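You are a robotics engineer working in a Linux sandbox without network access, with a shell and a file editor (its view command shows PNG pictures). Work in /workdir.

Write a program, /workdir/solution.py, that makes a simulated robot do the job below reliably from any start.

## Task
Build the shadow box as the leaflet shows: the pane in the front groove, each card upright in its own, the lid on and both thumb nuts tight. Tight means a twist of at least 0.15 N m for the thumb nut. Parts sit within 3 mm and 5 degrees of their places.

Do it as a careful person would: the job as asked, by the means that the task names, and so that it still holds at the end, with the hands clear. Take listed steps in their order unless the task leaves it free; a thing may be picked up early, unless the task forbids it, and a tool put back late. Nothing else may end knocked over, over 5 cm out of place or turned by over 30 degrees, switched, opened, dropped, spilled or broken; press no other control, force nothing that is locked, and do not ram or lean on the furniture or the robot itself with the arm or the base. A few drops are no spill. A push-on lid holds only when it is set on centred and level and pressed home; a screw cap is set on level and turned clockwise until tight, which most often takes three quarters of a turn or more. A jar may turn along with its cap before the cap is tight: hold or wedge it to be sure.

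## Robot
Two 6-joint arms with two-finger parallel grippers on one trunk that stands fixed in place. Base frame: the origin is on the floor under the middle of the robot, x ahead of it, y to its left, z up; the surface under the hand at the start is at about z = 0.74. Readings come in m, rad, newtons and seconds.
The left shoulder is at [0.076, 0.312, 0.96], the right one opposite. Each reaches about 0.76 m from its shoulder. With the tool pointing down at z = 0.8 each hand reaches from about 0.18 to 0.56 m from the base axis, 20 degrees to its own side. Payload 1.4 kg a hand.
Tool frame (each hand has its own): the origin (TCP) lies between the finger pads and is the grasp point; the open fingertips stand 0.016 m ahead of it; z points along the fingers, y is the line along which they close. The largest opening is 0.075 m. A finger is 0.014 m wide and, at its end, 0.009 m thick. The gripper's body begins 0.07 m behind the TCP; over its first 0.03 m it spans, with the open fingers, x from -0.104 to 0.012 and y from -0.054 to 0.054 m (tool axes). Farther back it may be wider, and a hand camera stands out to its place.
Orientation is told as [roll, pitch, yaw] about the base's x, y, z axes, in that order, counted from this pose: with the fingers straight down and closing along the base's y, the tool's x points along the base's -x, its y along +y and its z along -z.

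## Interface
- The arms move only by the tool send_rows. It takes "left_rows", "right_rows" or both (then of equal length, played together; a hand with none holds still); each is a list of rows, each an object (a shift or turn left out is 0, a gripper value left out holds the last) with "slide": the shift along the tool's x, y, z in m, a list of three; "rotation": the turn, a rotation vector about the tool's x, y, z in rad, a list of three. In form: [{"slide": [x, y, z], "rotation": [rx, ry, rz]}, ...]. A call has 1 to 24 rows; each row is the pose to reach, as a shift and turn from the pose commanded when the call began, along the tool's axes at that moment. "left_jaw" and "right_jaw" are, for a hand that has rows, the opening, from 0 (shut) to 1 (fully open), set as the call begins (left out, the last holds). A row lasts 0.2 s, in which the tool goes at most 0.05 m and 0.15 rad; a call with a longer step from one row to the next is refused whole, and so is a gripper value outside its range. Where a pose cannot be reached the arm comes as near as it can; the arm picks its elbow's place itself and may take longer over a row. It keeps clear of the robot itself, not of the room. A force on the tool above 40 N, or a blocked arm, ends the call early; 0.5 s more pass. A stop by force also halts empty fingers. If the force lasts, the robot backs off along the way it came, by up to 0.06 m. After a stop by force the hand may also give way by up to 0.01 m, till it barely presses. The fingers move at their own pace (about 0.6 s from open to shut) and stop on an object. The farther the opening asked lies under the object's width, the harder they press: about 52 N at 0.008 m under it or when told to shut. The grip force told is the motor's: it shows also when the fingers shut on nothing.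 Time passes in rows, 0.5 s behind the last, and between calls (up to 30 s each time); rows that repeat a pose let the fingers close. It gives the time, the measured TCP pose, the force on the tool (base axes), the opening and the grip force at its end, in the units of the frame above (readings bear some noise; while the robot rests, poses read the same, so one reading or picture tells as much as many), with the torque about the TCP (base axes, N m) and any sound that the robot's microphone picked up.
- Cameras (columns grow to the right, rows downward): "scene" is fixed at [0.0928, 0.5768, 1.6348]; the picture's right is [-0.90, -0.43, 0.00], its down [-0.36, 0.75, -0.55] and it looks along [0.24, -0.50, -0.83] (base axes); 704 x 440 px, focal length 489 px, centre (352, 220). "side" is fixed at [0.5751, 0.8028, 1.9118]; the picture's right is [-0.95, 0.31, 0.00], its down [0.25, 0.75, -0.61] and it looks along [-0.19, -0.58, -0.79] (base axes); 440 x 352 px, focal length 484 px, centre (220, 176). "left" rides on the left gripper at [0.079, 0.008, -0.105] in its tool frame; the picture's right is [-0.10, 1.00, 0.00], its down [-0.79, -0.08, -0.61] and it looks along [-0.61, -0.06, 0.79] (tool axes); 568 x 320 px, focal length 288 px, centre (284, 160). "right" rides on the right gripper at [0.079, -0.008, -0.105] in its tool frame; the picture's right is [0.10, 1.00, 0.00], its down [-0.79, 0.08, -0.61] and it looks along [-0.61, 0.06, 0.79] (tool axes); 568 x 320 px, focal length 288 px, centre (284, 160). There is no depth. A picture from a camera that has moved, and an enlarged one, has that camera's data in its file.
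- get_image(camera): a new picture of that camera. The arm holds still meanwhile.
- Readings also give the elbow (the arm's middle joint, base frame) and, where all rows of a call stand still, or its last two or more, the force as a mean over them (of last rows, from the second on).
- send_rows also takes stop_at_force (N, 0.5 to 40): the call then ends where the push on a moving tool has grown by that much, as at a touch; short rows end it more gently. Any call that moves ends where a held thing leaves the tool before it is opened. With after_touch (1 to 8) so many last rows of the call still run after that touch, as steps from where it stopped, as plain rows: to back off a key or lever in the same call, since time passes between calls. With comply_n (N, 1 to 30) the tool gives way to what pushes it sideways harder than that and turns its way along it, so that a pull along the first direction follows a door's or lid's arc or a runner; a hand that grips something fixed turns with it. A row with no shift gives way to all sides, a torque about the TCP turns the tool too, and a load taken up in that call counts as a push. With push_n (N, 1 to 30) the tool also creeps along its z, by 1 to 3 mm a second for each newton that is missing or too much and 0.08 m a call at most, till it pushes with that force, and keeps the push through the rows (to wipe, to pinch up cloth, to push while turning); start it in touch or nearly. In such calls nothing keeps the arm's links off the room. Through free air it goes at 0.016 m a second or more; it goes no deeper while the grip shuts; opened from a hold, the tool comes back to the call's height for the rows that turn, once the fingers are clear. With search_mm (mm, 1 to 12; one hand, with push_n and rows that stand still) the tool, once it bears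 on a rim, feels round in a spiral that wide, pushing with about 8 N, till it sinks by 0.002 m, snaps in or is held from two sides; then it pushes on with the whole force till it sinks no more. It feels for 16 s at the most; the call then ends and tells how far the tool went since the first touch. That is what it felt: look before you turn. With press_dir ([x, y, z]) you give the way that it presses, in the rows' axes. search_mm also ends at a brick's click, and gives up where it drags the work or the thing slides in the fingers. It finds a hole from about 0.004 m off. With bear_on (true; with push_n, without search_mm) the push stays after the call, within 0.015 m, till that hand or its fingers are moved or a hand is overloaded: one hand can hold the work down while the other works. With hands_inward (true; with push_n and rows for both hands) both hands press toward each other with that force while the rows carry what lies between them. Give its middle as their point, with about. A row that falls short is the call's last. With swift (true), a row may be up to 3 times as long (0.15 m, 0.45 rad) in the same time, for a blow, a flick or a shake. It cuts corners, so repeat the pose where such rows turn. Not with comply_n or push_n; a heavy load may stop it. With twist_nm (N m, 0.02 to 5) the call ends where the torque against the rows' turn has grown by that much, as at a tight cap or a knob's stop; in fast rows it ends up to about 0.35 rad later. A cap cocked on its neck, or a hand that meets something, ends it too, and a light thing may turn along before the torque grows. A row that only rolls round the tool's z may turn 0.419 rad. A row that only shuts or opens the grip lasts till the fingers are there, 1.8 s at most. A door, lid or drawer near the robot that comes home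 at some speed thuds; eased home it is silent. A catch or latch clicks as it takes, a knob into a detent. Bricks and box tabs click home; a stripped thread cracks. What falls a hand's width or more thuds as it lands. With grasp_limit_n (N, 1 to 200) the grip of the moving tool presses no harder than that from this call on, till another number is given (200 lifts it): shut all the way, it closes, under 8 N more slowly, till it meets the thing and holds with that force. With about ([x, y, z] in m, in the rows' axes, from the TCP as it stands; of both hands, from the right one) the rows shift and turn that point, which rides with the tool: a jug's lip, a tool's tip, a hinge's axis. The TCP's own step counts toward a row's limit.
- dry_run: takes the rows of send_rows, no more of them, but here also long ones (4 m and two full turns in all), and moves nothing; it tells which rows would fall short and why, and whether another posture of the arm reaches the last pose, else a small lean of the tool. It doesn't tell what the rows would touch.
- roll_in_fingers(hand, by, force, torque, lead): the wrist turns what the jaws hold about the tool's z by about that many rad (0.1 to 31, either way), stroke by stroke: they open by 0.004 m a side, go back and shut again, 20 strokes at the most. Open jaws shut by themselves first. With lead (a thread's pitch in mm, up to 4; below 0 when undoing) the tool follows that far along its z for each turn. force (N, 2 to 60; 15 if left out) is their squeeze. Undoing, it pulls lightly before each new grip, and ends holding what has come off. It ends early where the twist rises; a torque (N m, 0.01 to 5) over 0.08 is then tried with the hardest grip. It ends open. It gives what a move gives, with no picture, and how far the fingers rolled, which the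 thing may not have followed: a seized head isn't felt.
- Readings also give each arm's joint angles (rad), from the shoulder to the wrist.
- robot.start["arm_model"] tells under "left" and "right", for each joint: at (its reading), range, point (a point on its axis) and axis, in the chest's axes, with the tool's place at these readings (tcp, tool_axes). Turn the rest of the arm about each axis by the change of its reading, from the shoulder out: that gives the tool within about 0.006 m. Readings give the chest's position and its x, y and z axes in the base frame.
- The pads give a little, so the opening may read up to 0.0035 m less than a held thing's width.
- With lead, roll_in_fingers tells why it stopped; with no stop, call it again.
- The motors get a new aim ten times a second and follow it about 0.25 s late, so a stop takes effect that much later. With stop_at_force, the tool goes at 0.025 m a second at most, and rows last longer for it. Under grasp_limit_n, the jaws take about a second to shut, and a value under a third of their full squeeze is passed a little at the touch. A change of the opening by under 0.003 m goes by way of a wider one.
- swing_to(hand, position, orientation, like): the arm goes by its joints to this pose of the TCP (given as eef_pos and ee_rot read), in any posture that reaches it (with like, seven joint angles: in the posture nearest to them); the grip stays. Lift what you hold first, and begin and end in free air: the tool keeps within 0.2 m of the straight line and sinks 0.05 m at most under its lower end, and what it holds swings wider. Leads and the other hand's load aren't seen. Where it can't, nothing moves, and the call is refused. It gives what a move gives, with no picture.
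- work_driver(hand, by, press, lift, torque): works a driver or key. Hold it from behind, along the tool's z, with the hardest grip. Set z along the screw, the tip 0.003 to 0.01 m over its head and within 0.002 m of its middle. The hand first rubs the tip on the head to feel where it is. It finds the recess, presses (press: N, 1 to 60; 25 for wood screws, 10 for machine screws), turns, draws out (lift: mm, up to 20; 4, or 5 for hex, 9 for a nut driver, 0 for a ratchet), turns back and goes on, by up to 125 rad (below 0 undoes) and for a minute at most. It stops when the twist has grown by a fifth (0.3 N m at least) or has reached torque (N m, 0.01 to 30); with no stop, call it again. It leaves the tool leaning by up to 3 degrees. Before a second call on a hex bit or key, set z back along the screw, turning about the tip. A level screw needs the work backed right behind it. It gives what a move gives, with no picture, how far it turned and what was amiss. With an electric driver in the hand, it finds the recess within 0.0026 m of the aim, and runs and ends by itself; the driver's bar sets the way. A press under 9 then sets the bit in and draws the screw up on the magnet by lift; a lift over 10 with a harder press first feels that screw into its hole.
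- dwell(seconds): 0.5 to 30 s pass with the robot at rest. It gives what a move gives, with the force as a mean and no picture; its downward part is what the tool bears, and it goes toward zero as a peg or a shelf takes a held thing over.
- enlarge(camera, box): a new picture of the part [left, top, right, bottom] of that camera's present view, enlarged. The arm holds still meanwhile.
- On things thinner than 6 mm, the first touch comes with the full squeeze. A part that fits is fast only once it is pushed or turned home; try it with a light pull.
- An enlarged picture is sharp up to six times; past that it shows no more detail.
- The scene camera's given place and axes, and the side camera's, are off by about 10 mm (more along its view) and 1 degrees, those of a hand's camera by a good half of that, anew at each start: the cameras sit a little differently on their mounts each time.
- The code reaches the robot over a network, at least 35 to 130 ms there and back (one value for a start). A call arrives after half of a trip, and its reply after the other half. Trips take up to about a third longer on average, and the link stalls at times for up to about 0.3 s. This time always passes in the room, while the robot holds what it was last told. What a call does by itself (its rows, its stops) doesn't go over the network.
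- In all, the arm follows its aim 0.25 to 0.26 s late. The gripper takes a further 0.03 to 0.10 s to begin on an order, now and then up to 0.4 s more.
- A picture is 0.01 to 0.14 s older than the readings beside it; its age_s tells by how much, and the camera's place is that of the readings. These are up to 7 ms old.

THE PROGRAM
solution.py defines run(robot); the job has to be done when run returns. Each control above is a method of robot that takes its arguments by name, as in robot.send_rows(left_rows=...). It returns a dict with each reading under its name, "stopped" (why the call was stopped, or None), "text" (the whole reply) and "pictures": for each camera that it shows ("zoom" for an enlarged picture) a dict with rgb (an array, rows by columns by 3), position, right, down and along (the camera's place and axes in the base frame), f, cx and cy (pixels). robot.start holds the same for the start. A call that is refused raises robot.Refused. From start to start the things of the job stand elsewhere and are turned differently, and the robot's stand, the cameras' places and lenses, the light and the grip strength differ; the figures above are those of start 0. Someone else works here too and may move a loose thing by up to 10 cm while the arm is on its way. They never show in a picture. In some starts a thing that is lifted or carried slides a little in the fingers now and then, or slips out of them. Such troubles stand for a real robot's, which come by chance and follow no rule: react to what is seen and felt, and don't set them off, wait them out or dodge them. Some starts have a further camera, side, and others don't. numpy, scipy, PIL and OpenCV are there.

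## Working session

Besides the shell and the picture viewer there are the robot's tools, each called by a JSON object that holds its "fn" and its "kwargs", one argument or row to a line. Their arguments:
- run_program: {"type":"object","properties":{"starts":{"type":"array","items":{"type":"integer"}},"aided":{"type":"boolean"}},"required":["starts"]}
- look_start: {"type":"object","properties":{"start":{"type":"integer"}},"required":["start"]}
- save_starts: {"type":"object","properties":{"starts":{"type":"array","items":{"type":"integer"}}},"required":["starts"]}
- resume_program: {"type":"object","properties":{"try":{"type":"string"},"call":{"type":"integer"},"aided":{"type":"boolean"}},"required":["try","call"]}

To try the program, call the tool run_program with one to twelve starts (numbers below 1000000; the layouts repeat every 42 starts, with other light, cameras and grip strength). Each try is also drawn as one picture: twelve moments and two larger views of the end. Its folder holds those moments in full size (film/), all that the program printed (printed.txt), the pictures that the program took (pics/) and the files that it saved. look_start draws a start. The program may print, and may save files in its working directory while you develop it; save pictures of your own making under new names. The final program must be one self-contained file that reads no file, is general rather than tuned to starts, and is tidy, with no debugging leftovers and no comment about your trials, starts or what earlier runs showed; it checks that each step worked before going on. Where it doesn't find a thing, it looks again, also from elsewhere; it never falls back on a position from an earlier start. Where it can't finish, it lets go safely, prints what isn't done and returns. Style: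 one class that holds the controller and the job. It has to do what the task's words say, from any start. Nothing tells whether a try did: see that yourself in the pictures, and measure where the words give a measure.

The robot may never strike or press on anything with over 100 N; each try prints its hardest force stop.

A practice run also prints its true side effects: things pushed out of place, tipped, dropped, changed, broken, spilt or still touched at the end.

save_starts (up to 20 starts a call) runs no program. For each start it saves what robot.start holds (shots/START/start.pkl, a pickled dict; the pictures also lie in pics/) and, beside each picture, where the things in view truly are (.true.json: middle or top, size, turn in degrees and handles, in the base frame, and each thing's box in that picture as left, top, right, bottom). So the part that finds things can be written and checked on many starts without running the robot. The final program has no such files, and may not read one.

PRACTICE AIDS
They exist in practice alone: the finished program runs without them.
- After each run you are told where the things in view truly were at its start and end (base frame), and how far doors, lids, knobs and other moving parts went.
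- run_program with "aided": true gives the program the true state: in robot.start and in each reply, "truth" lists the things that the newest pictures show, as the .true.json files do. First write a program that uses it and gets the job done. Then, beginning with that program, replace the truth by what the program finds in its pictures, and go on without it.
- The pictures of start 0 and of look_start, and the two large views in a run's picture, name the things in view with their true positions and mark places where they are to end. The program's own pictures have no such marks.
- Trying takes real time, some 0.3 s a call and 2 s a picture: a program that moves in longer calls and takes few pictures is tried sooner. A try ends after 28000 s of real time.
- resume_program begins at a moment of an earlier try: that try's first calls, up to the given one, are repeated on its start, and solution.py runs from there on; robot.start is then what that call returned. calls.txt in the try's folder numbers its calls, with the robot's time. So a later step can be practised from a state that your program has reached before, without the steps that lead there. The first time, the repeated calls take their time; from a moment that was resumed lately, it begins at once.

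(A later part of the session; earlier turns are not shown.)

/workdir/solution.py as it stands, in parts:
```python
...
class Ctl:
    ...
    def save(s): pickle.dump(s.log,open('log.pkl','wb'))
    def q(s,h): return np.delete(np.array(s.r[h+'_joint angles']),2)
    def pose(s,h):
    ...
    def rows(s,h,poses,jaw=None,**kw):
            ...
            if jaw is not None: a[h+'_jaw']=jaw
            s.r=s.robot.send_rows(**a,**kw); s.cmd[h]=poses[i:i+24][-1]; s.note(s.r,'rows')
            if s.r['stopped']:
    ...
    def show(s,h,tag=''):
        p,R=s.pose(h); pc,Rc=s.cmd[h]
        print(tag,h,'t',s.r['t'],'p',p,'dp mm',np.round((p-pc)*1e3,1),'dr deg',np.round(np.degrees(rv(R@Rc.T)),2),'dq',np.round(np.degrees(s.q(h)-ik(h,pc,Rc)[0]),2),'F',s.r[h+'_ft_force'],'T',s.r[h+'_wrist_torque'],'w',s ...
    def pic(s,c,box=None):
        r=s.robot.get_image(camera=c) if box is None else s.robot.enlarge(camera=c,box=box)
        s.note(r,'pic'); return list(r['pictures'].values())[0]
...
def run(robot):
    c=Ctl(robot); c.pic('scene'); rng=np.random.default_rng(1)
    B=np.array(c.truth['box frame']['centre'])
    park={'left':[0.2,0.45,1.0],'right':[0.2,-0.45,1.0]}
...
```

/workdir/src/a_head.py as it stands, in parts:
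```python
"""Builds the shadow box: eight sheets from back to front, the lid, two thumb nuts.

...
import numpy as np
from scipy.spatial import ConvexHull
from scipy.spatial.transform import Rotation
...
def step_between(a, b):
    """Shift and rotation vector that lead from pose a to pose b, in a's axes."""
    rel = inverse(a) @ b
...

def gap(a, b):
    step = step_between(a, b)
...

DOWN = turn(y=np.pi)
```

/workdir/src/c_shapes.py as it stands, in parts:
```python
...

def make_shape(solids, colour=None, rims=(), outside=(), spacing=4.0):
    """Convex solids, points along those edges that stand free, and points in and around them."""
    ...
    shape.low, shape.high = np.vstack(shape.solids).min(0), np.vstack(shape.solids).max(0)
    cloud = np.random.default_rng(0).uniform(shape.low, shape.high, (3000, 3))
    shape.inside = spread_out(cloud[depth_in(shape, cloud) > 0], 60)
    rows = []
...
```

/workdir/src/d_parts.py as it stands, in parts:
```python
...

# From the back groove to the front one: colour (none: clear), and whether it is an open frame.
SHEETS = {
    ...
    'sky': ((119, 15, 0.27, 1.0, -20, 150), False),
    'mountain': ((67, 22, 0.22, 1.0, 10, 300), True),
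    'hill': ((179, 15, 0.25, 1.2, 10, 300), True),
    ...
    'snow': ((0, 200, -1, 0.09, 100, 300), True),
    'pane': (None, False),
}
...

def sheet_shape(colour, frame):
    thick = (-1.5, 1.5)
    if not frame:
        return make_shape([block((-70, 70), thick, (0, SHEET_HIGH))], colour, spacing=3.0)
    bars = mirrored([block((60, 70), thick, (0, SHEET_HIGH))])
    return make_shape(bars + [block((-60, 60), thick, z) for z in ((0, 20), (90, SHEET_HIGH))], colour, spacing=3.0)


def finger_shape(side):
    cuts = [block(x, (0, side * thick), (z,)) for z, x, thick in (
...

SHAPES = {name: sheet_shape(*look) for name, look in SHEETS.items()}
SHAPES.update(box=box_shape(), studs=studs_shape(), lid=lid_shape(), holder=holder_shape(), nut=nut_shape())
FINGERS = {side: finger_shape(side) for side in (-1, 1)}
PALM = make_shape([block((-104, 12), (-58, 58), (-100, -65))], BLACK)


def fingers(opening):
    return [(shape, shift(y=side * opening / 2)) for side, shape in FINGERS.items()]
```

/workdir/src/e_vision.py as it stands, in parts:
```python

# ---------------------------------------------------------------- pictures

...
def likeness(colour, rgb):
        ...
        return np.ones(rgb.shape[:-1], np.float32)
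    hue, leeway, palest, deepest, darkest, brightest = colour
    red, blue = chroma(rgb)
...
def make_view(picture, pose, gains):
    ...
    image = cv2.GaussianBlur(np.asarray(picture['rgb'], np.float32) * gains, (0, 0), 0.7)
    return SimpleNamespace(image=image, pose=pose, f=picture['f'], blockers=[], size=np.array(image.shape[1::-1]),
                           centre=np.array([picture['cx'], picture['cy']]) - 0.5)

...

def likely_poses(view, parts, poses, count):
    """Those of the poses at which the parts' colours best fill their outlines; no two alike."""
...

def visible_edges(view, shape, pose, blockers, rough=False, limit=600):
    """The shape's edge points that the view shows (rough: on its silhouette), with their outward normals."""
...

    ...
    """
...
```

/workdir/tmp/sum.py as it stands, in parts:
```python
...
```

View /workdir/tmp/a.png

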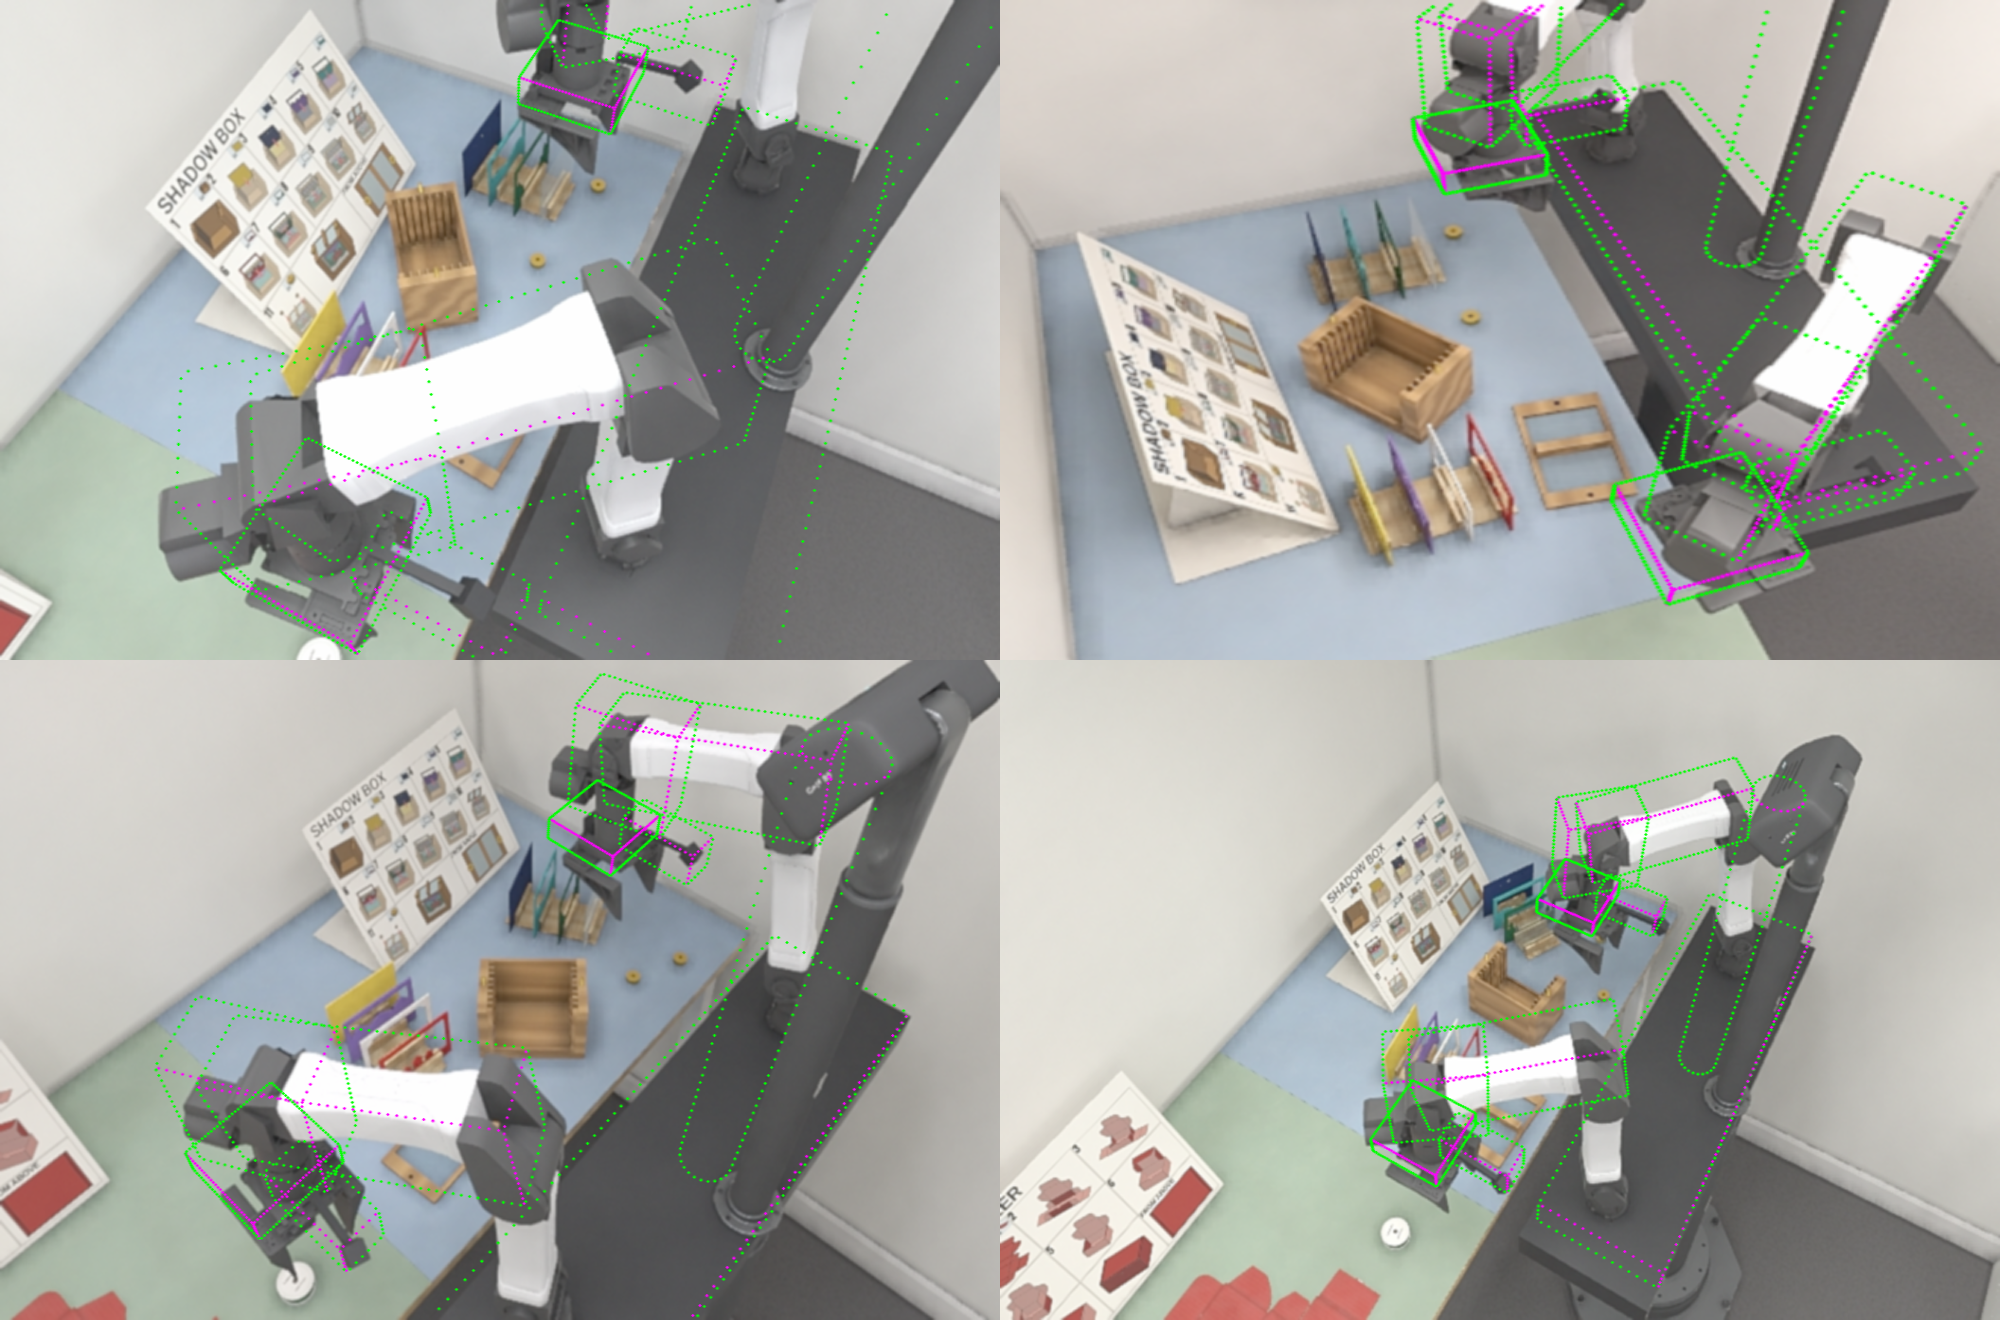

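View /workdir/tmp/leaf.png

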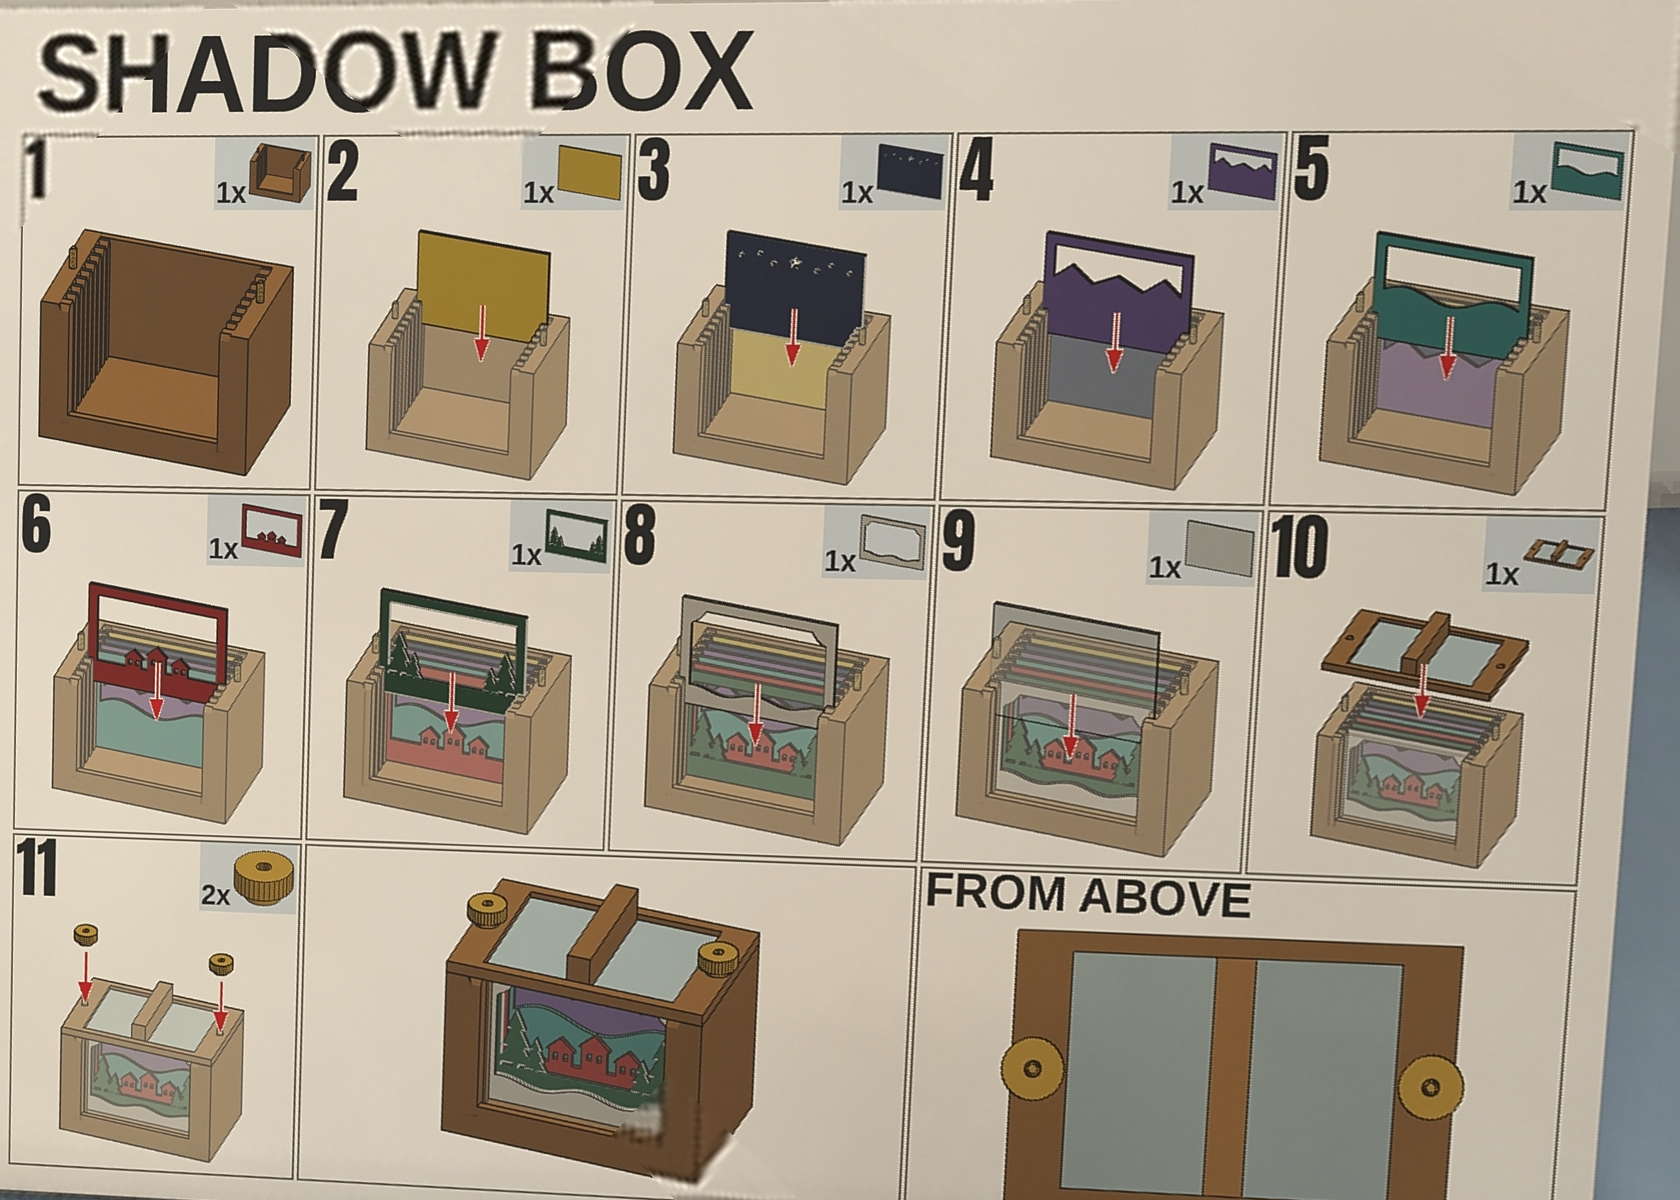

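```bash
cd /workdir && python - <<'E'
s=open('/workdir/src/a_head.py').read()
s=s.replace("from scipy.spatial import ConvexHull","from scipy.optimize import least_squares, linear_sum_assignment\nfrom scipy.sparse.csgraph import dijkstra\nfrom scipy.spatial import ConvexHull")
s=s.replace('''def gap(a, b):''','''def along(a, b, shares):
    """Poses on the straight way from a to b."""
    step = np.multiply.outer(step_between(a, b), shares)
    return a @ shift(*step[:3]) @ turn(*step[3:])


def gap(a, b):''')
s=s.replace("DOWN = turn(y=np.pi)","SAME = np.eye(4)\nDOWN = turn(y=np.pi)\nFACINGS = turn(z=np.array([0, np.pi]))")
open('/workdir/src/a_head.py','w').write(s)

s=open('/workdir/src/c_shapes.py').read()
s=s.replace('''    cloud = np.random''','''    shape.bounds = [(s.min(0), s.max(0)) for s in shape.solids] if len(solids) < 6 else [(shape.low, shape.high)]
    shape.balls = np.vstack([balls_in(*bounds) for bounds in shape.bounds])
    cloud = np.random''')
s=s.replace("cloud[depth_in(shape, cloud) > 0], 60)","cloud[depth_in(shape, cloud) > 0], 48)")
s=s.replace('''def make_shape''','''def balls_in(low, high):
    """Centres and radii of balls that fill a block."""
    radius = (high - low).min() / 2
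    counts = 1 + np.ceil((high - low - 2.01 * radius) / max(1.4 * radius, 20 * MM)).astype(int)
    centres = grid(*[np.linspace(a + radius, b - radius, n) for a, b, n in zip(low, high, counts)])
    return np.c_[centres, np.full(len(centres), radius)]


def make_shape''')
open('/workdir/src/c_shapes.py','w').write(s)

s=open('/workdir/src/d_parts.py').read()
s=s.replace("# From the back groove to the front one: colour (none: clear), and whether it is an open frame.","# From the back groove to the front one: colour (none: clear), and the height of the part below its window.")
for n,h in (('backing',100),('sky',100),('mountain',60),('hill',44),('village',22),('fir',18),('snow',16)):
    import re
    s=re.sub(r"('%s': \(\(.*\)), (True|False)\)"%n,r"\1, %d)"%h,s)
s=s.replace("(None, False)","(None, 100)")
s=s.replace("def sheet_shape(colour, frame):","def sheet_shape(colour, foot):").replace("    if not frame:","    if foot == SHEET_HIGH:").replace("((0, 20), (90","((0, foot), (90")
s=s.replace("MAT = (","WHITE = (0, 200, -1, 0.1, 120, 300)\nMAT = (")
s=s.replace('''def finger_shape''','''def leaflet_shape():
    mat = np.vstack([grid(np.linspace(-190, 190, 10), (-15, -35), (0,)), grid((-235, 235), (-15, 0), (0,))])
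    return make_shape([np.vstack([block((-210, 210), (0, 3), (0,)), block((-210, 210), (96, 99), (265,))])],
                      WHITE, outside=mat, spacing=10.0)


def finger_shape''')
a=s.index('SHAPES = {name')
s=s[:a]+'''SHAPES = {name: sheet_shape(*look) for name, look in SHEETS.items()}
SHAPES.update(box=box_shape(), studs=studs_shape(), lid=lid_shape(), holder=holder_shape(), nut=nut_shape(),
              leaflet=leaflet_shape(), card=sheet_shape([look[0] for look in list(SHEETS.values())[:6]], 20))
FINGERS = {side: finger_shape(side) for side in (-1, 1)}
# Blocks round the rest of the arm, each with the link that carries it (forearm, wrist, tool).
ARM = [(link, make_shape([block(*sides)], BLACK, spacing=100.0)) for link, sides in (
    (0, ((-90, 20), (-42, 42), (-40, 250))), (1, ((-100, 45), (-42, 42), (-45, 110))),
    (2, ((-104, 12), (-58, 58), (-100, -67))), (2, ((-82, -6), (-38, 38), (-166, -100))),
    (2, ((0, 105), (-22, 22), (-136, -92))))]
FINGER_BALLS = {side: np.c_[spread_out(shape.points, 20), np.full(20, 3 * MM)] for side, shape in FINGERS.items()}


def fingers(opening):
    return [(shape, shift(y=side * opening / 2)) for side, shape in FINGERS.items()]


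def arm_parts(hand, joints, opening):
    links = link_poses(hand, joints)
    return [(shape, links[link]) for link, shape in ARM] + [(shape, links[2] @ at) for shape, at in fingers(opening)]
'''
open('/workdir/src/d_parts.py','w').write(s)

s=open('/workdir/src/e_vision.py').read()
s=s.replace('''    hue, leeway, palest''','''    if isinstance(colour, list):
        return np.max([likeness(one, rgb) for one in colour], axis=0)
    hue, leeway, palest''')
s=s.replace("f=picture['f'], blockers=[], size=np.array(image.shape[1::-1]),\n                           centre=","f=picture['f'], blockers=[], size=np.array(image.shape[1::-1]),\n                           layers={}, centre=")
a=s.index('def likely_poses'); b=s.index('def visible_edges')
s=s[:a]+'''def colour_score(views, parts, poses, probes=48):
    """From 0 to 1 for each pose: how well the parts' colours fill their outlines and stay within them."""
    total, known, weight = np.zeros(len(poses)), np.zeros(len(poses)), 0
    for view in views:
        sight = 1 - covered(view, view.blockers)
        blur = 3 * MM * view.f / np.linalg.norm(poses[:, :3, 3].mean(0) - view.pose[:3, 3])
        for shape, offset in (part for part in parts if part[0].opaque):
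            if id(shape.colour) not in view.layers:
                view.layers[id(shape.colour)] = cv2.GaussianBlur(likeness(shape.colour, view.image), (0, 0), blur)
            layers = np.pad(np.dstack([view.layers[id(shape.colour)] * sight, sight]), ((1, 1), (1, 1), (0, 0)))
            inside, outside = shape.inside[:probes], shape.outside[::48 // probes]
            points = apply(offset, np.vstack([inside, outside]))
            weight += len(points)
            for batch in (slice(first, first + 20000) for first in range(0, len(poses), 20000)):
                local = np.float32((inverse(view.pose) @ poses[batch])[:, :3]) @ np.float32(np.c_[points, np.ones(len(points))].T)
                pixels = local[:, :2] * (view.f / np.maximum(local[:, 2:], 0.005)) + (view.centre[:, None] + 1)
                alike, seen = np.moveaxis(sample(layers, pixels.swapaxes(1, 2)), -1, 0)
                total[batch] += alike[:, :len(inside)].sum(1) + (seen - alike)[:, len(inside):].sum(1)
                known[batch] += seen.sum(1)
    return total / (known + 0.15 * weight + 1e-9)


def likely_poses(views, parts, poses, count):
    """The poses with the best colour scores; no two alike."""
    if len(poses) > 4000:
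        poses = poses[np.argsort(-colour_score(views, parts, poses, 8))[:max(4000, len(poses) // 25)]]
    score, best = colour_score(views, parts, poses), []
    while len(best) < count and score.max() > 0:
        best.append(poses[score.argmax()])
        near = np.linalg.norm(poses[:, :3, 3] - best[-1][:3, 3], axis=1) < 20 * MM
        score[near & (poses[:, :3, 0] @ best[-1][:3, 0] > 0.94)] = -1
    return best


'''+s[b:]
s=s.replace('''    sigma: how far it may stray from the prior, along and about its own axes. Gives the pose,
    the share of the visible edge points that are matched, their number, and the pose's spread.''','''    sigma: how far it may stray from the prior, along and about its own axes. reaches: how far
    edges are sought in each round, in pixels. Gives the pose, the share of the visible edge
    points that are matched, their number, and the pose's spread.''')
open('/workdir/src/e_vision.py','w').write(s)
E
cat > src/f_space.py <<'E'


# ---------------------------------------------------------------- free space

def slab(xs, ys, zs):
    return SAME, *np.array([xs, ys, zs]).T


def blocks_of(things):
    return [(pose, low, high) for shape, pose in things for low, high in shape.bounds]


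def moved_balls(pose, balls):
    centres = apply(pose, balls[:, :3])
    return np.concatenate([centres, np.broadcast_to(balls[:, 3:], centres.shape[:-1] + (1,))], -1)


def clearance(balls, blocks):
    """For each set of balls, the least distance to the blocks (below zero: inside one); 0.1 m at most."""
    least, balls = np.full(balls.shape[:-2], 0.1), np.float32(balls)
    for pose, low, high in blocks:
        local = (balls[..., :3] - np.float32(apply(pose, (low + high) / 2))) @ np.float32(pose[:3, :3])
        x, y, z = np.moveaxis(abs(local) - np.float32(high - low) / 2, -1, 0)
        outside = np.sqrt(np.maximum(x, 0) ** 2 + np.maximum(y, 0) ** 2 + np.maximum(z, 0) ** 2)
        least = np.minimum(least, (outside + np.minimum(np.maximum(np.maximum(x, y), z), 0) - balls[..., 3]).min(-1))
    return least


def arm_balls(hand, joints, opening, load=()):
    links = link_poses(hand, joints)
    sets = [(links[link], shape.balls) for link, shape in ARM]
    sets += [(links[2] @ shift(y=side * opening / 2), balls) for side, balls in FINGER_BALLS.items()]
    sets += [(links[2] @ offset, shape.balls) for shape, offset in load]
    return np.concatenate([moved_balls(*pair) for pair in sets], -2)


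JOINT_LEVERS = np.array([0.45, 0.5, 0.4, 0.27, 0.2, 0.14])
DETOURS = grid((0,), (0, -0.12, -0.26, -0.5), (-0.2, 0, 0.25), (-0.25, 0, 0.2), (0,), (0,))


def joint_line(start, goal, step):
    return np.linspace(start, goal, 2 + int(np.linalg.norm((goal - start) * JOINT_LEVERS) / step))


def find_route(start, goal, space, wanted=0.03):
    """Corners of a short way through joint space that keeps its distance; space gives that distance."""
    vias = np.vstack([end + DETOURS for end in (start, goal, (start + goal) / 2)])
    vias = vias[((vias > JOINT_LOW + 0.05) & (vias < JOINT_HIGH - 0.05)).all(1)]
    nodes = np.vstack([start, goal, vias[space(vias) > 0.4 * wanted]])
    cost = np.linalg.norm((nodes[:, None] - nodes) * JOINT_LEVERS, axis=-1) + 0.03
    tried = set()
    while True:
        before, corners = dijkstra(cost, indices=0, return_predecessors=True)[1], [1]
        while corners[0]:
            corners.insert(0, before[corners[0]])
        fresh = [leg for leg in zip(corners, corners[1:]) if leg not in tried]
        if not fresh:
            return nodes[corners]
        for leg in fresh:
            room = space(joint_line(*nodes[list(leg)], 0.012))
            cost[leg] += 0.03 * np.sum(np.maximum(1 - room / wanted, 0) ** 2 + 30 * (room < 0))
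            tried.add(leg)
E
cat > src/g_motion.py <<'E'


# ---------------------------------------------------------------- the controller and the job

WIDEST = 0.075
FINGERTIP = 16 * MM
UPRIGHT = np.array([30 * MM, 30 * MM, 2 * MM, 0.6 * DEG, 0.6 * DEG, 10 * DEG])
ANY_WAY = np.array([20 * MM] * 3 + [5 * DEG] * 3)


class Stuck(Exception):
    """A step that cannot be done."""


class ShadowBoxBuilder:
    def __init__(self, robot):
        self.robot = robot
        self.now = robot.start
        self.offsets = {hand: np.zeros(6) for hand in SIDE}
        self.aim = {hand: self.joints(hand) for hand in SIDE}
        self.gains = {name: white_balance(picture) for name, picture in robot.start['pictures'].items()}
        self.mount = {hand: inverse(self.tool(hand)) @ camera_pose(robot.start['pictures'][hand]) for hand in SIDE}
        self.things = {}
        self.room = [slab((-1, 2), (-2, 2), (0, TABLE)), slab((-0.2, 0.135), (-0.43, 0.43), (0, 0.895)),
                     slab((-0.2, 0.0), (-0.06, 0.06), (0, 2))]
        self.unseen = [slab((0, 2), (-2, 2), (0, 0.89)), slab((0.61, 2), (-2, 2), (0, 1.03)),
                       slab((-1, 2), (-2, -0.44), (0, 2))]

    # ------------------------------------------------------------ where things are

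    def put(self, name, pose, on=None, shape=None):
        """Notes a thing's pose, and the thing or hand that it rides on."""
        shape = shape or (self.things[name].shape if name in self.things else SHAPES[name])
        self.things[name] = SimpleNamespace(shape=shape, on=on, offset=inverse(self.pose(on)) @ pose)

    def pose(self, name):
        if name is None:
            return SAME
        if name in SIDE:
            return self.tool(name)
        return self.pose(self.things[name].on) @ self.things[name].offset

    def family(self, name):
        """A thing and all that rides on it."""
        riders = [rider for other, thing in self.things.items() if thing.on == name for rider in self.family(other)]
        return riders if name in SIDE else [name] + riders

    def parts(self, name):
        back = inverse(self.pose(name))
        return [(self.things[part].shape, back @ self.pose(part)) for part in self.family(name)]

    def placed(self, without=()):
        return [(thing.shape, self.pose(name)) for name, thing in self.things.items() if name not in without]

    def obstacles(self, without=()):
        """Blocks round the room and the things, but for those named."""
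        blocks = self.room + self.unseen + blocks_of(self.placed([*without, 'leaflet']))
        if 'leaflet' in self.things:
            board = self.pose('leaflet') @ turn(x=-20 * DEG)
            blocks.append((board, np.array([-0.22, -0.01, 0]), np.array([0.22, 0.2, 0.29])))
        return blocks

    # ------------------------------------------------------------ moving

    def joints(self, hand):
        return np.delete(self.now[hand + '_joint angles'], 2) + self.offsets[hand]

    def tool(self, hand):
        return link_poses(hand, self.joints(hand))[2]

    def opening(self, hand):
        return max(self.now[hand + '_grip_width'], 0.0)

    def arm(self, hand):
        return arm_parts(hand, self.joints(hand), self.opening(hand))

    def reach(self, hand, tools):
        """Joint angles for tool poses, and the room that the motors have left there."""
        joints, room = joints_for(hand, tools)
        motors = joints - self.offsets[hand]
        return joints, np.minimum(room + 0.05, np.minimum(motors - JOINT_LOW, JOINT_HIGH - motors).min(-1))

    def space(self, hand, opening=None, without=(), also=()):
        """A function that tells the clearance of this arm and its load at given joint angles."""
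        blocks = self.obstacles([*without, *self.family(hand)]) + list(also)
        blocks += [(pose, low - 0.015, high + 0.015) for pose, low, high in blocks_of(self.arm(OTHER[hand]))]
        opening, load = self.opening(hand) if opening is None else opening, self.parts(hand)
        return lambda joints: clearance(arm_balls(hand, joints, opening, load), blocks)

    def resume(self, hand, reply):
        """Takes up the readings after a call that leaves the arm commanded to where it is."""
        self.now = reply
        self.aim[hand] = self.joints(hand) - self.offsets[hand]

    def play(self, hand, path, opening=None, **options):
        """Commands the arm along joint angles, one row for each. False if it was stopped."""
        motors = np.clip(np.asarray(path) - self.offsets[hand], JOINT_LOW + 0.004, JOINT_HIGH - 0.004)
        if opening is not None:
            options[hand + '_jaw'] = float(np.clip(opening / WIDEST, 0, 1))
        for first in range(0, len(motors), 24):
            origin = link_poses(hand, self.aim[hand])[2]
            steps = [step_between(origin, pose) for pose in link_poses(hand, motors[first:first + 24])[2]]
            options[hand + '_rows'] = [{'slide': s[:3].tolist(), 'rotation': s[3:].tolist()} for s in steps]
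            self.now = self.robot.send_rows(**options)
            if self.now['stopped'] or 'out of reach' in self.now['text']:
                self.resume(hand, self.now)
                return False
            self.aim[hand] = motors[first:first + 24][-1]
        return True

    def paced(self, hand, path, step):
        """Rows along a dense path in joint space, from the present aim on, each no longer than the step."""
        path = np.vstack([joint_line(self.aim[hand] + self.offsets[hand], path[0], 0.004), path])
        tools = link_poses(hand, path)[2]
        moves = inverse(tools[:-1]) @ tools[1:]
        lengths = np.maximum(np.linalg.norm(moves[:, :3, 3], axis=1) / step,
                             Rotation.from_matrix(moves[:, :3, :3]).magnitude() / min(0.125, 5 * step))
        way = np.r_[0, np.cumsum(lengths + 1e-9)]
        marks = np.linspace(0, way[-1], 1 + int(np.ceil(way[-1])))[1:]
        return np.array([np.interp(marks, way, column) for column in path.T]).T

    def slide(self, hand, goal, step=0.015, **options):
        """Moves the tool straight to the goal; the aim keeps the lead that it has over the arm."""
        lead = self.aim[hand] + self.offsets[hand] - self.joints(hand)
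        path = joints_for(hand, along(self.tool(hand), goal, np.linspace(0, 1, 30)))[0]
        return self.play(hand, self.paced(hand, path + lead, step), **options)

    def settle(self, hand, goal, within=MM):
        """Corrects the aim till the soft arm rests at the goal."""
        for _ in range(6):
            distance, angle = gap(self.tool(hand), goal)
            if distance < within and angle < 7 * within:
                break
            if not self.slide(hand, goal):
                return False
        return True

    def travel(self, hand, goal, opening=None, step=0.035):
        """Takes the arm through free space to the tool pose."""
        joints, room = self.reach(hand, goal)
        if room < -0.05:
            raise Stuck(f'the {hand} arm cannot reach where it has to go')
        for _ in range(3):
            corners = find_route(self.joints(hand), joints, self.space(hand, max(opening or 0, self.opening(hand))))
            path = np.vstack([joint_line(a, b, 0.004) for a, b in zip(corners, corners[1:])])
            if self.play(hand, self.paced(hand, path, step), opening) or self.now['stopped'] is None:
                return
            if 'left the tool' in self.now['stopped']:
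                return
            self.rise(hand, 0.03)
        raise Stuck(f'the {hand} arm is blocked on its way')

    def rise(self, hand, height, **options):
        """Lifts the tool straight up, as far toward that height as it reaches."""
        goals = shift(z=np.linspace(0, height, 25)) @ self.tool(hand)
        room = self.reach(hand, goals)[1]
        return self.slide(hand, goals[np.flatnonzero(room >= min(0.02, room[0]))[-1]], **options)

    def set_jaws(self, hand, opening, **options):
        self.play(hand, [self.aim[hand] + self.offsets[hand]] * 3, opening, **options)

    def rest(self, hand):
        self.travel(hand, shift(0.25, -0.29 * SIDE[hand], 1.0) @ DOWN, None if self.family(hand) else WIDEST)
E
cat > src/h_sight.py <<'E'

    # ------------------------------------------------------------ seeing

    def look(self, hand, around=None):
        """A view from the hand's camera, enlarged to just show the points, if any are given."""
        pose, lens = self.tool(hand) @ self.mount[hand], self.robot.start['pictures'][hand]
        size, scale = np.array(lens['rgb'].shape[1::-1]), 1.0
        if around is not None:
            whole = SimpleNamespace(pose=pose, f=lens['f'], centre=np.array([lens['cx'], lens['cy']]))
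            pixels = np.clip(project(whole, around), 0, size)
            scale = max(((np.ptp(pixels, axis=0) + 24) / size).max(), 0.2)
        if scale > 0.85:
            reply = self.robot.get_image(camera=hand)
        else:
            corner = np.clip((pixels.min(0) + pixels.max(0) - size * scale) / 2, 0, size * (1 - scale))
            reply = self.robot.enlarge(camera=hand, box=np.r_[corner, corner + size * scale].tolist())
        view = make_view(*reply['pictures'].values(), pose, self.gains[hand])
        view.hand, view.motors, view.opening = hand, self.joints(hand) - self.offsets[hand], self.opening(hand)
        view.arms = [self.arm(hand)[2]] + self.arm(hand)[-2:] + self.arm(OTHER[hand])
        view.blockers = view.arms
        return view

    def corners(self, *names):
        return np.vstack([apply(self.pose(name), np.vstack(self.things[name].shape.solids)) for name in names])

    def find(self, name, views, guesses, sigma=UPRIGHT, tries=3, parts=None):
        """The best fit of a thing and its riders to the views, begun at the likeliest of the guesses."""
        known = name in self.things
        parts = parts or self.parts(name)
        for view in views:
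            view.blockers = view.arms + self.placed(self.family(name))
        starts = likely_poses(views, parts, guesses, tries) + ([self.pose(name)] if known else [])
        if not starts:
            return SimpleNamespace(pose=guesses[0], share=0.0, count=0)
        pixel = np.median([np.linalg.norm(starts[0][:3, 3] - view.pose[:3, 3]) / view.f for view in views])
        first = np.clip((20 if sigma is ANY_WAY else 8) * MM / pixel, 6, 24)
        reaches = (*np.geomspace(first, 4, 3 + (first > 12)).round(), 3, 2)
        parts = [part for part in parts if part[0].opaque] or parts
        return max((fit(views, parts, start, sigma, reaches) for start in starts), key=lambda f: f.count * f.share)

    def viewpoints(self, hand, target, opening=WIDEST, also=(), wanted=0.04):
        """Free and reachable poses from which the hand's camera sees the point just past the fingers."""
        bearing, slant, distance, roll = grid(np.arange(0, 360, 15) * DEG, np.arange(12, 63, 10) * DEG,
                                              (0.25, 0.31, 0.38, 0.46), np.arange(-30, 31, 15) * DEG).T
        sight = turn(z=bearing + np.pi / 2) @ turn(x=np.pi - slant)
        cameras = shift(*target) @ sight @ shift(z=-distance) @ turn(z=roll) @ turn(x=-14 * DEG)
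        tools = cameras @ inverse(self.mount[hand])
        joints, room = self.reach(hand, tools)
        good = np.flatnonzero((room > 0.1) & (tools[:, 2, 2] < -0.7) & (abs(joints[:, 0] - 0.3) < 1.0))
        free = self.space(hand, opening, also=also)(joints[good])
        good = good[free >= min(wanted, free.max(initial=0.015))]
        if not len(good):
            raise Stuck(f'the {hand} camera finds no place to look from')
        return SimpleNamespace(tools=tools[good], joints=joints[good], sight=sight[good, :3, 2], distance=distance[good])

    def look_from(self, hand, tool, around=None):
        self.travel(hand, tool, None if self.family(hand) else WIDEST)
        self.play(hand, [self.aim[hand] + self.offsets[hand]])
        return self.look(hand, around)

    def overview(self, hand, shifted=0.0):
        return self.look_from(hand, shift(0.25 + shifted, -0.17 * SIDE[hand], 1.02) @ DOWN @ turn(y=0.1 - 2 * shifted))

    def table_poses(self, step=8 * MM, turns=np.arange(0, 360, 10) * DEG):
        return standing(*grid(np.arange(0.14, 0.66, step), np.arange(-0.54, 0.38, step), turns).T)

    def poses_near(self, pose, radius, step, turns):
        x, y, yaw = grid(*[np.arange(-radius, radius + step / 2, step)] * 2, turns).T
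        return shift(x, y) @ pose @ turn(z=yaw)

    # ------------------------------------------------------------ calibration and survey

    def calibrate_mount(self, hand, views):
        """Finds how the camera sits on the hand from where it shows the open fingers."""
        own = [SimpleNamespace(**{**vars(view), 'pose': self.mount[hand], 'blockers': [(ARM[2][1], SAME)]})
               for view in views if view.hand == hand]
        parts = fingers(own[0].opening)
        start = likely_poses(own, parts, shift(*grid(*[np.arange(-15, 16, 2) * MM] * 3).T), 1)[0]
        found = fit(own, parts, start, [10 * MM] * 3 + [0.15 * DEG] * 3, (14, 9, 6, 4, 4), SAME)
        if found.share < 0.3:
            raise Stuck(f'the {hand} camera does not show the fingers')
        self.mount[hand] = inverse(found.pose) @ self.mount[hand]

    def aim_views(self, views):
        """Gives views the camera poses that follow from the calibration."""
        for view in views:
            joints = view.motors + self.offsets[view.hand]
            view.pose = link_poses(view.hand, joints)[2] @ self.mount[view.hand]
            view.arms = view.arms[3:]
            own = arm_parts(view.hand, joints, view.opening)
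            view.arms = [own[2]] + own[-2:] + view.arms

    def calibrate_joints(self, views, radius):
        """Finds each joint's offset, and the box, such that all views agree on where the box stands."""
        box, corners = self.pose('box'), grid((-0.089, 0.089), (-0.056, 0.056), (0, BOX_TOP * MM))
        guesses = self.poses_near(box, radius, radius / 8, np.arange(-8, 9, 4) * DEG)
        fits = [(view, self.find('box', [view], guesses, ANY_WAY, 2)) for view in views]
        seen = [(view, project(view, apply(found.pose, corners))) for view, found in fits
                if found.share > 0.42 and found.count > 60]
        prior = np.r_[np.tile([0.8, 0.6, 0.6, 1.6, 1.5, 2.5], 2) * DEG, np.tile([0.6 * MM] * 3 + [0.25 * DEG] * 3, 2)]

        def unpack(x):
            offsets, mounts = (x[:24] * prior).reshape(2, 2, 6)
            return (dict(zip(SIDE, offsets)), {hand: self.mount[hand] @ step_pose(m) for hand, m in zip(SIDE, mounts)},
                    box @ standing(x[24] * MM, x[25] * MM, x[26] * DEG, 0))

        def misses(x):
            offsets, mounts, pose = unpack(x)
            errors = []
            for view, pixels in seen:
                camera = link_poses(view.hand, view.motors + offsets[view.hand])[2] @ mounts[view.hand]
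                errors.append(project(SimpleNamespace(pose=camera, f=view.f, centre=view.centre),
                                      apply(pose, corners)) - pixels)
            return np.reshape(errors, (-1, 16))

        x, weights = np.zeros(27), np.ones(len(seen))
        for scale in (8, 4, 2, 1.5):
            x = least_squares(lambda y: np.r_[(misses(y) * weights[:, None]).ravel(), y[:24], y[24:] / 50], x).x
            errors = np.sqrt(np.mean(misses(x) ** 2, axis=1))
            weights = 1 / (1 + (errors / scale) ** 2)
        self.offsets, self.mount, box = unpack(x)
        self.put('box', box)
        self.aim_views(views)
        return [view for (view, _), error in zip(seen, errors) if error < 2]

    def find_box(self, views):
        """A first idea of where the box stands, before the arms are calibrated."""
        parts = [(SHAPES['box'], SAME), (SHAPES['studs'], SAME)]
        best = (0, None)
        for guess in likely_poses(views, parts[:1], self.table_poses(12 * MM, np.arange(0, 360, 15) * DEG), 6):
            near = self.poses_near(guess, 0.04, 8 * MM, np.arange(-10, 11, 5) * DEG)
            fits = [self.find('box', [view], near, ANY_WAY, 1, parts) for view in views]
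            found = max(fits, key=lambda f: f.count * f.share ** 2)
            if found.share > 0.45:
                best = max(best, (sum(f.count * f.share ** 2 for f in fits), found.pose), key=lambda pair: pair[0])
        if best[1] is not None:
            self.put('box', standing(*best[1][:2, 3], yaw_of(best[1])))
            self.put('studs', self.pose('box'), 'box')

    def calibrate(self):
        """Looks at the box from many postures of each arm. Gives the views."""
        views = []
        for shifted in (0.0, 0.06, -0.03):
            views += [self.overview(hand, shifted) for hand in SIDE]
            for hand in SIDE:
                self.calibrate_mount(hand, views)
            self.aim_views(views)
            self.find_box(views)
            if 'box' in self.things:
                break
        else:
            raise Stuck('the box was not found')
        for _ in range(3):
            for hand in SIDE:
                self.rest(OTHER[hand])
                options = self.viewpoints(hand, apply(self.pose('box'), [0, 0, 0.07]))
                features = np.c_[options.joints * [1, 1, 1, 1, 1.5, 0.6], options.sight]
                chosen = spread_out(np.c_[features, 1e-9 * np.arange(len(features))], 6)[1:, -1] * 1e9
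                for index in sorted(chosen.round().astype(int), key=lambda k: options.joints[k, 5]):
                    views.append(self.look_from(hand, options.tools[index]))
            self.calibrate_joints(views, 0.048)
            agreeing = [view.hand for view in self.calibrate_joints(views, 0.008)]
            if min(agreeing.count(hand) for hand in SIDE) >= 4:
                return views
        raise Stuck('the arms could not be calibrated on the box')

    def find_room(self, views):
        """Finds the leaflet, and the wall beyond the mat's right edge."""
        guesses = standing(*grid(np.arange(0.54, 0.8, 0.008), np.arange(-0.35, 0.3, 0.015), np.arange(-105, -74, 3) * DEG).T)
        leaflet = likely_poses(views, [(SHAPES['leaflet'], SAME)], guesses, 1)
        sideways = np.arange(-0.3, -0.8, -0.01)
        strip = grid(np.arange(0.25, 0.56, 0.02), sideways, (TABLE,)).reshape(-1, len(sideways), 3)
        mat, seen = np.zeros(len(sideways)), np.full(len(sideways), 3.0)
        for view in views:
            pixels = project(view, strip)
            sight = in_frame(view, pixels) * (1 - sample(covered(view, view.arms + self.placed()), pixels))
            mat += (likeness(MAT, sample(view.image, pixels)) * sight).sum(0)
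            seen += sight.sum(0)
        edge = sideways[np.argmax(np.cumsum(mat / seen - 0.3))]
        self.unseen = [slab((-1, 2), (-2, min(edge - 0.02, -0.44)), (0, 2))]
        if leaflet:
            self.put('leaflet', leaflet[0])
        else:
            self.unseen.append(slab((0.68, 2), (-2, 2), (0, 1.03)))

    def find_holders(self, views):
        """Finds both holders, and by their colours which sheet stands in which slot."""
        slots = shift(0, np.array(SLOTS) * MM, HOLDER_BASE * MM)
        parts = [(SHAPES['holder'], SAME)] + [(SHAPES['card'], slot) for slot in slots]
        guesses, names = self.table_poses(9 * MM, np.arange(-180, 0, 9) * DEG), ('first holder', 'second holder')
        for name in names:
            self.things.pop(name, None)
        for name in names:
            found = self.find(name, views, guesses, tries=4, parts=parts)
            if found.share < 0.3:
                return False
            self.put(name, found.pose, shape=SHAPES['holder'])
            guesses = guesses[np.linalg.norm(guesses[:, :2, 3] - found.pose[:2, 3], axis=1) > 0.13]
        places = np.concatenate([self.pose(name) @ slots for name in names])
        for view in views:
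            view.blockers = view.arms + self.placed(names)
        scores = np.array([colour_score(views, [(SHAPES[name], SAME)], places) for name in SHEETS])
        chosen = linear_sum_assignment(scores, maximize=True)[1]
        if scores[np.arange(7), chosen[:7]].min() < 0.15:
            return False
        for name, place in zip(SHEETS, chosen):
            self.put(name, places[place], names[place // 4])
        for name in names:
            self.put(name, self.find(name, views, self.pose(name)[None], tries=0).pose)
        return True

    def find_loose(self, name, views):
        """Seeks the lid or a nut all over the table."""
        shape = SHAPES[name.split()[-1]]
        self.things.pop(name, None)
        guesses = self.table_poses(turns=np.arange(0, 180, 9) * DEG) if name == 'lid' else self.table_poses(4 * MM, (0,))
        for other in self.things:
            if self.things[other].shape is shape:
                guesses = guesses[np.linalg.norm(guesses[:, :3, 3] - self.pose(other)[:3, 3], axis=1) > 0.02]
        found = self.find(name, views, guesses, parts=[(shape, SAME)])
        if found.share > 0.4 and found.count > 15:
            self.put(name, found.pose, shape=shape)
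        return name in self.things

    def survey(self):
        views = self.calibrate()
        for shifted in (0.06, -0.03, None):
            if 'pane' in self.things or self.find_holders(views):
                if all([name in self.things or self.find_loose(name, views) for name in ('lid', *NUTS)]):
                    return self.find_room(views)
            if shifted is not None:
                views += [self.overview(hand, shifted) for hand in SIDE]
        raise Stuck('not found: ' + ', '.join(name for name in (*SHEETS, 'lid', *NUTS) if name not in self.things))
E
sed -i "s/^SLOTS = .*/&\nNUTS = ('first nut', 'second nut')/" src/d_parts.py
cat > tmp/debug.py <<'E'


# ================= development harness =================
import pickle, time, traceback, os
np.set_printoptions(precision=4, suppress=True, linewidth=170)
TRUE = {'box': 'box frame', 'pane': 'front pane', 'lid': 'frame lid', 'leaflet': 'shadow box leaflet', 'holder': 'card holder', 'nut': 'thumb nut'}
def fmt(a, k=1, d=1): return '[' + ' '.join(f'{x * k:.{d}f}' for x in np.ravel(a)) + ']'
def fstep(a, b):
    s = step_between(a, b); return fmt(s[:3], 1e3) + fmt(s[3:], 1 / DEG)
class Tap:
    def __init__(s, robot):
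        s.r, s.start, s.Refused, s.n, s.truth, s.t, s.calls = robot, robot.start, robot.Refused, 0, [], 0, []
    def __getattr__(s, name):
        def call(**kw):
            r = getattr(s.r, name)(**kw); s.n += 1; s.t = r.get('t', s.t)
            if r.get('pictures'): s.truth = r.get('truth', [])
            s.calls.append((s.n, name, {k: (len(v) if k.endswith('rows') else v) for k, v in kw.items()}, {k: v for k, v in r.items() if k != 'pictures'}))
            if r.get('stopped') or name not in ('send_rows', 'get_image', 'enlarge') or any(w in r['text'] for w in ('out of reach', 'sound', 'heard')) or 'search_mm' in kw:
                log('  !', name, r.get('stopped'), '|', ' '.join(l for l in r['text'].split('\n') if not l.startswith(('left_', 'right_', 't:', 'chest', 'truth')))[:330])
            return r
        return call
LOG = []
def log(*a):
    LOG.append(f'{TAP.n:3d} {TAP.t:5.0f}s ' + ' '.join(str(x) for x in a))
class Debug(ShadowBoxBuilder):
    shots = 0
    def true_of(self, name):
        key = TRUE.get(name.split()[-1], name + ' card'); shape = self.things[name].shape
        mid = apply(self.pose(name), (shape.low + shape.high) / 2)
        c = [t for t in TAP.truth if t['name'] == key]
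        if not c: return ''
        t = min(c, key=lambda t: np.linalg.norm(mid - t['centre']))
        return f"err {fmt(mid - t['centre'] + ([0, 0, .0095] if name == 'box' else np.zeros(3)), 1e3)} {wrap(yaw_of(self.pose(name)) / DEG - t['yaw'], 180):.1f} tilt {t.get('tilt')}"
    def look(self, hand, around=None):
        v = super().look(hand, around); v.n = TAP.n
        return v
    def find(self, name, views, guesses, *a, **kw):
        t = time.process_time(); f = super().find(name, views, guesses, *a, **kw)
        if len(views) <= 2 and not self.unseen[1:2] or len(views) > 2:
            log('  find', name, [v.n for v in views] if len(views) < 4 else len(views), f'share {f.share:.2f} n {f.count:.0f}', fstep(self.pose(name), f.pose) if name in self.things else '', f'{time.process_time() - t:.1f}s')
            parts = kw.get('parts') or self.parts(name)
            for v in views if len(views) <= 2 else (): self.draw(v, [(s, f.pose @ o) for s, o in parts], name)
        return f
    def draw(self, v, items, tag):
        im = cv2.resize(np.clip(v.image, 0, 255).astype(np.uint8)[:, :, ::-1], None, fx=1.5, fy=1.5, interpolation=cv2.INTER_CUBIC)
        for shape, pose in items:
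            e = visible_edges(v, shape, pose, v.blockers + items, False, 900)
            for p, o in zip(e.pixels, e.border): cv2.circle(im, tuple(int(round(x * 16)) for x in ((p + .5) * 1.5 - .5)), 12, (0, 255, 0) if o else (255, 0, 255), -1, cv2.LINE_AA, 4)
        cv2.imwrite(f'f{v.n:03d}_{tag.replace(" ", "")}.jpg', im)
    def calibrate_joints(self, views, radius):
        r = super().calibrate_joints(views, radius); log('cal', len(r), 'of', len(views), *[fmt(self.offsets[h], 1 / DEG) for h in SIDE]); return r
    def save(self, tag):
        d = {k: v for k, v in vars(self).items() if k not in ('robot', 'things', 'now')}
        d['things'] = {n: ([k for k, s in SHAPES.items() if s is t.shape][0], t.on, t.offset) for n, t in self.things.items()}
        STATES[TAP.n] = pickle.loads(pickle.dumps(d)); log('== ', tag, f'real {time.time() - T0:.0f}s cpu {time.process_time():.0f}s')
    def restore(self, d):
        d = dict(d); self.things = {n: SimpleNamespace(shape=SHAPES[k], on=on, offset=o) for n, (k, on, o) in d.pop('things').items()}; vars(self).update(d)
    def survey(self):
        super().survey(); TAP.get_image(camera='scene')
        for n in self.things:
            if self.things[n].on is None: log(n, fmt(self.pose(n)[:3, 3], 1, 3), f'{yaw_of(self.pose(n)) / DEG:.0f}', self.true_of(n), self.family(n)[1:])
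        log('wall', self.unseen[0][2][1]); self.save('survey')
STATES = {}
def run(robot):
    global TAP, T0
    TAP = Tap(robot); T0 = time.time()
    try:
        main(Debug(TAP))
    except Exception:
        log(traceback.format_exc()); print(traceback.format_exc()[-600:])
    log(f'end real {time.time() - T0:.0f}s cpu {time.process_time():.0f}s')
    open('log.txt', 'w').write('\n'.join(LOG) + '\n'); pickle.dump((STATES, TAP.calls), open('dump.pkl', 'wb'))
E
cat > mk.sh <<'E'
#!/bin/bash
# mk.sh [main-file]: development build
cat src/*.py tmp/debug.py ${1:-tmp/main.py} > solution.py && python -c "import solution"
E
chmod +x mk.sh; printf 'def main(b):\n    b.survey()\n' > tmp/main.py; time ./mk.sh
```

```text
real	0m2.657s
user	0m1.945s
sys	0m0.277s
```

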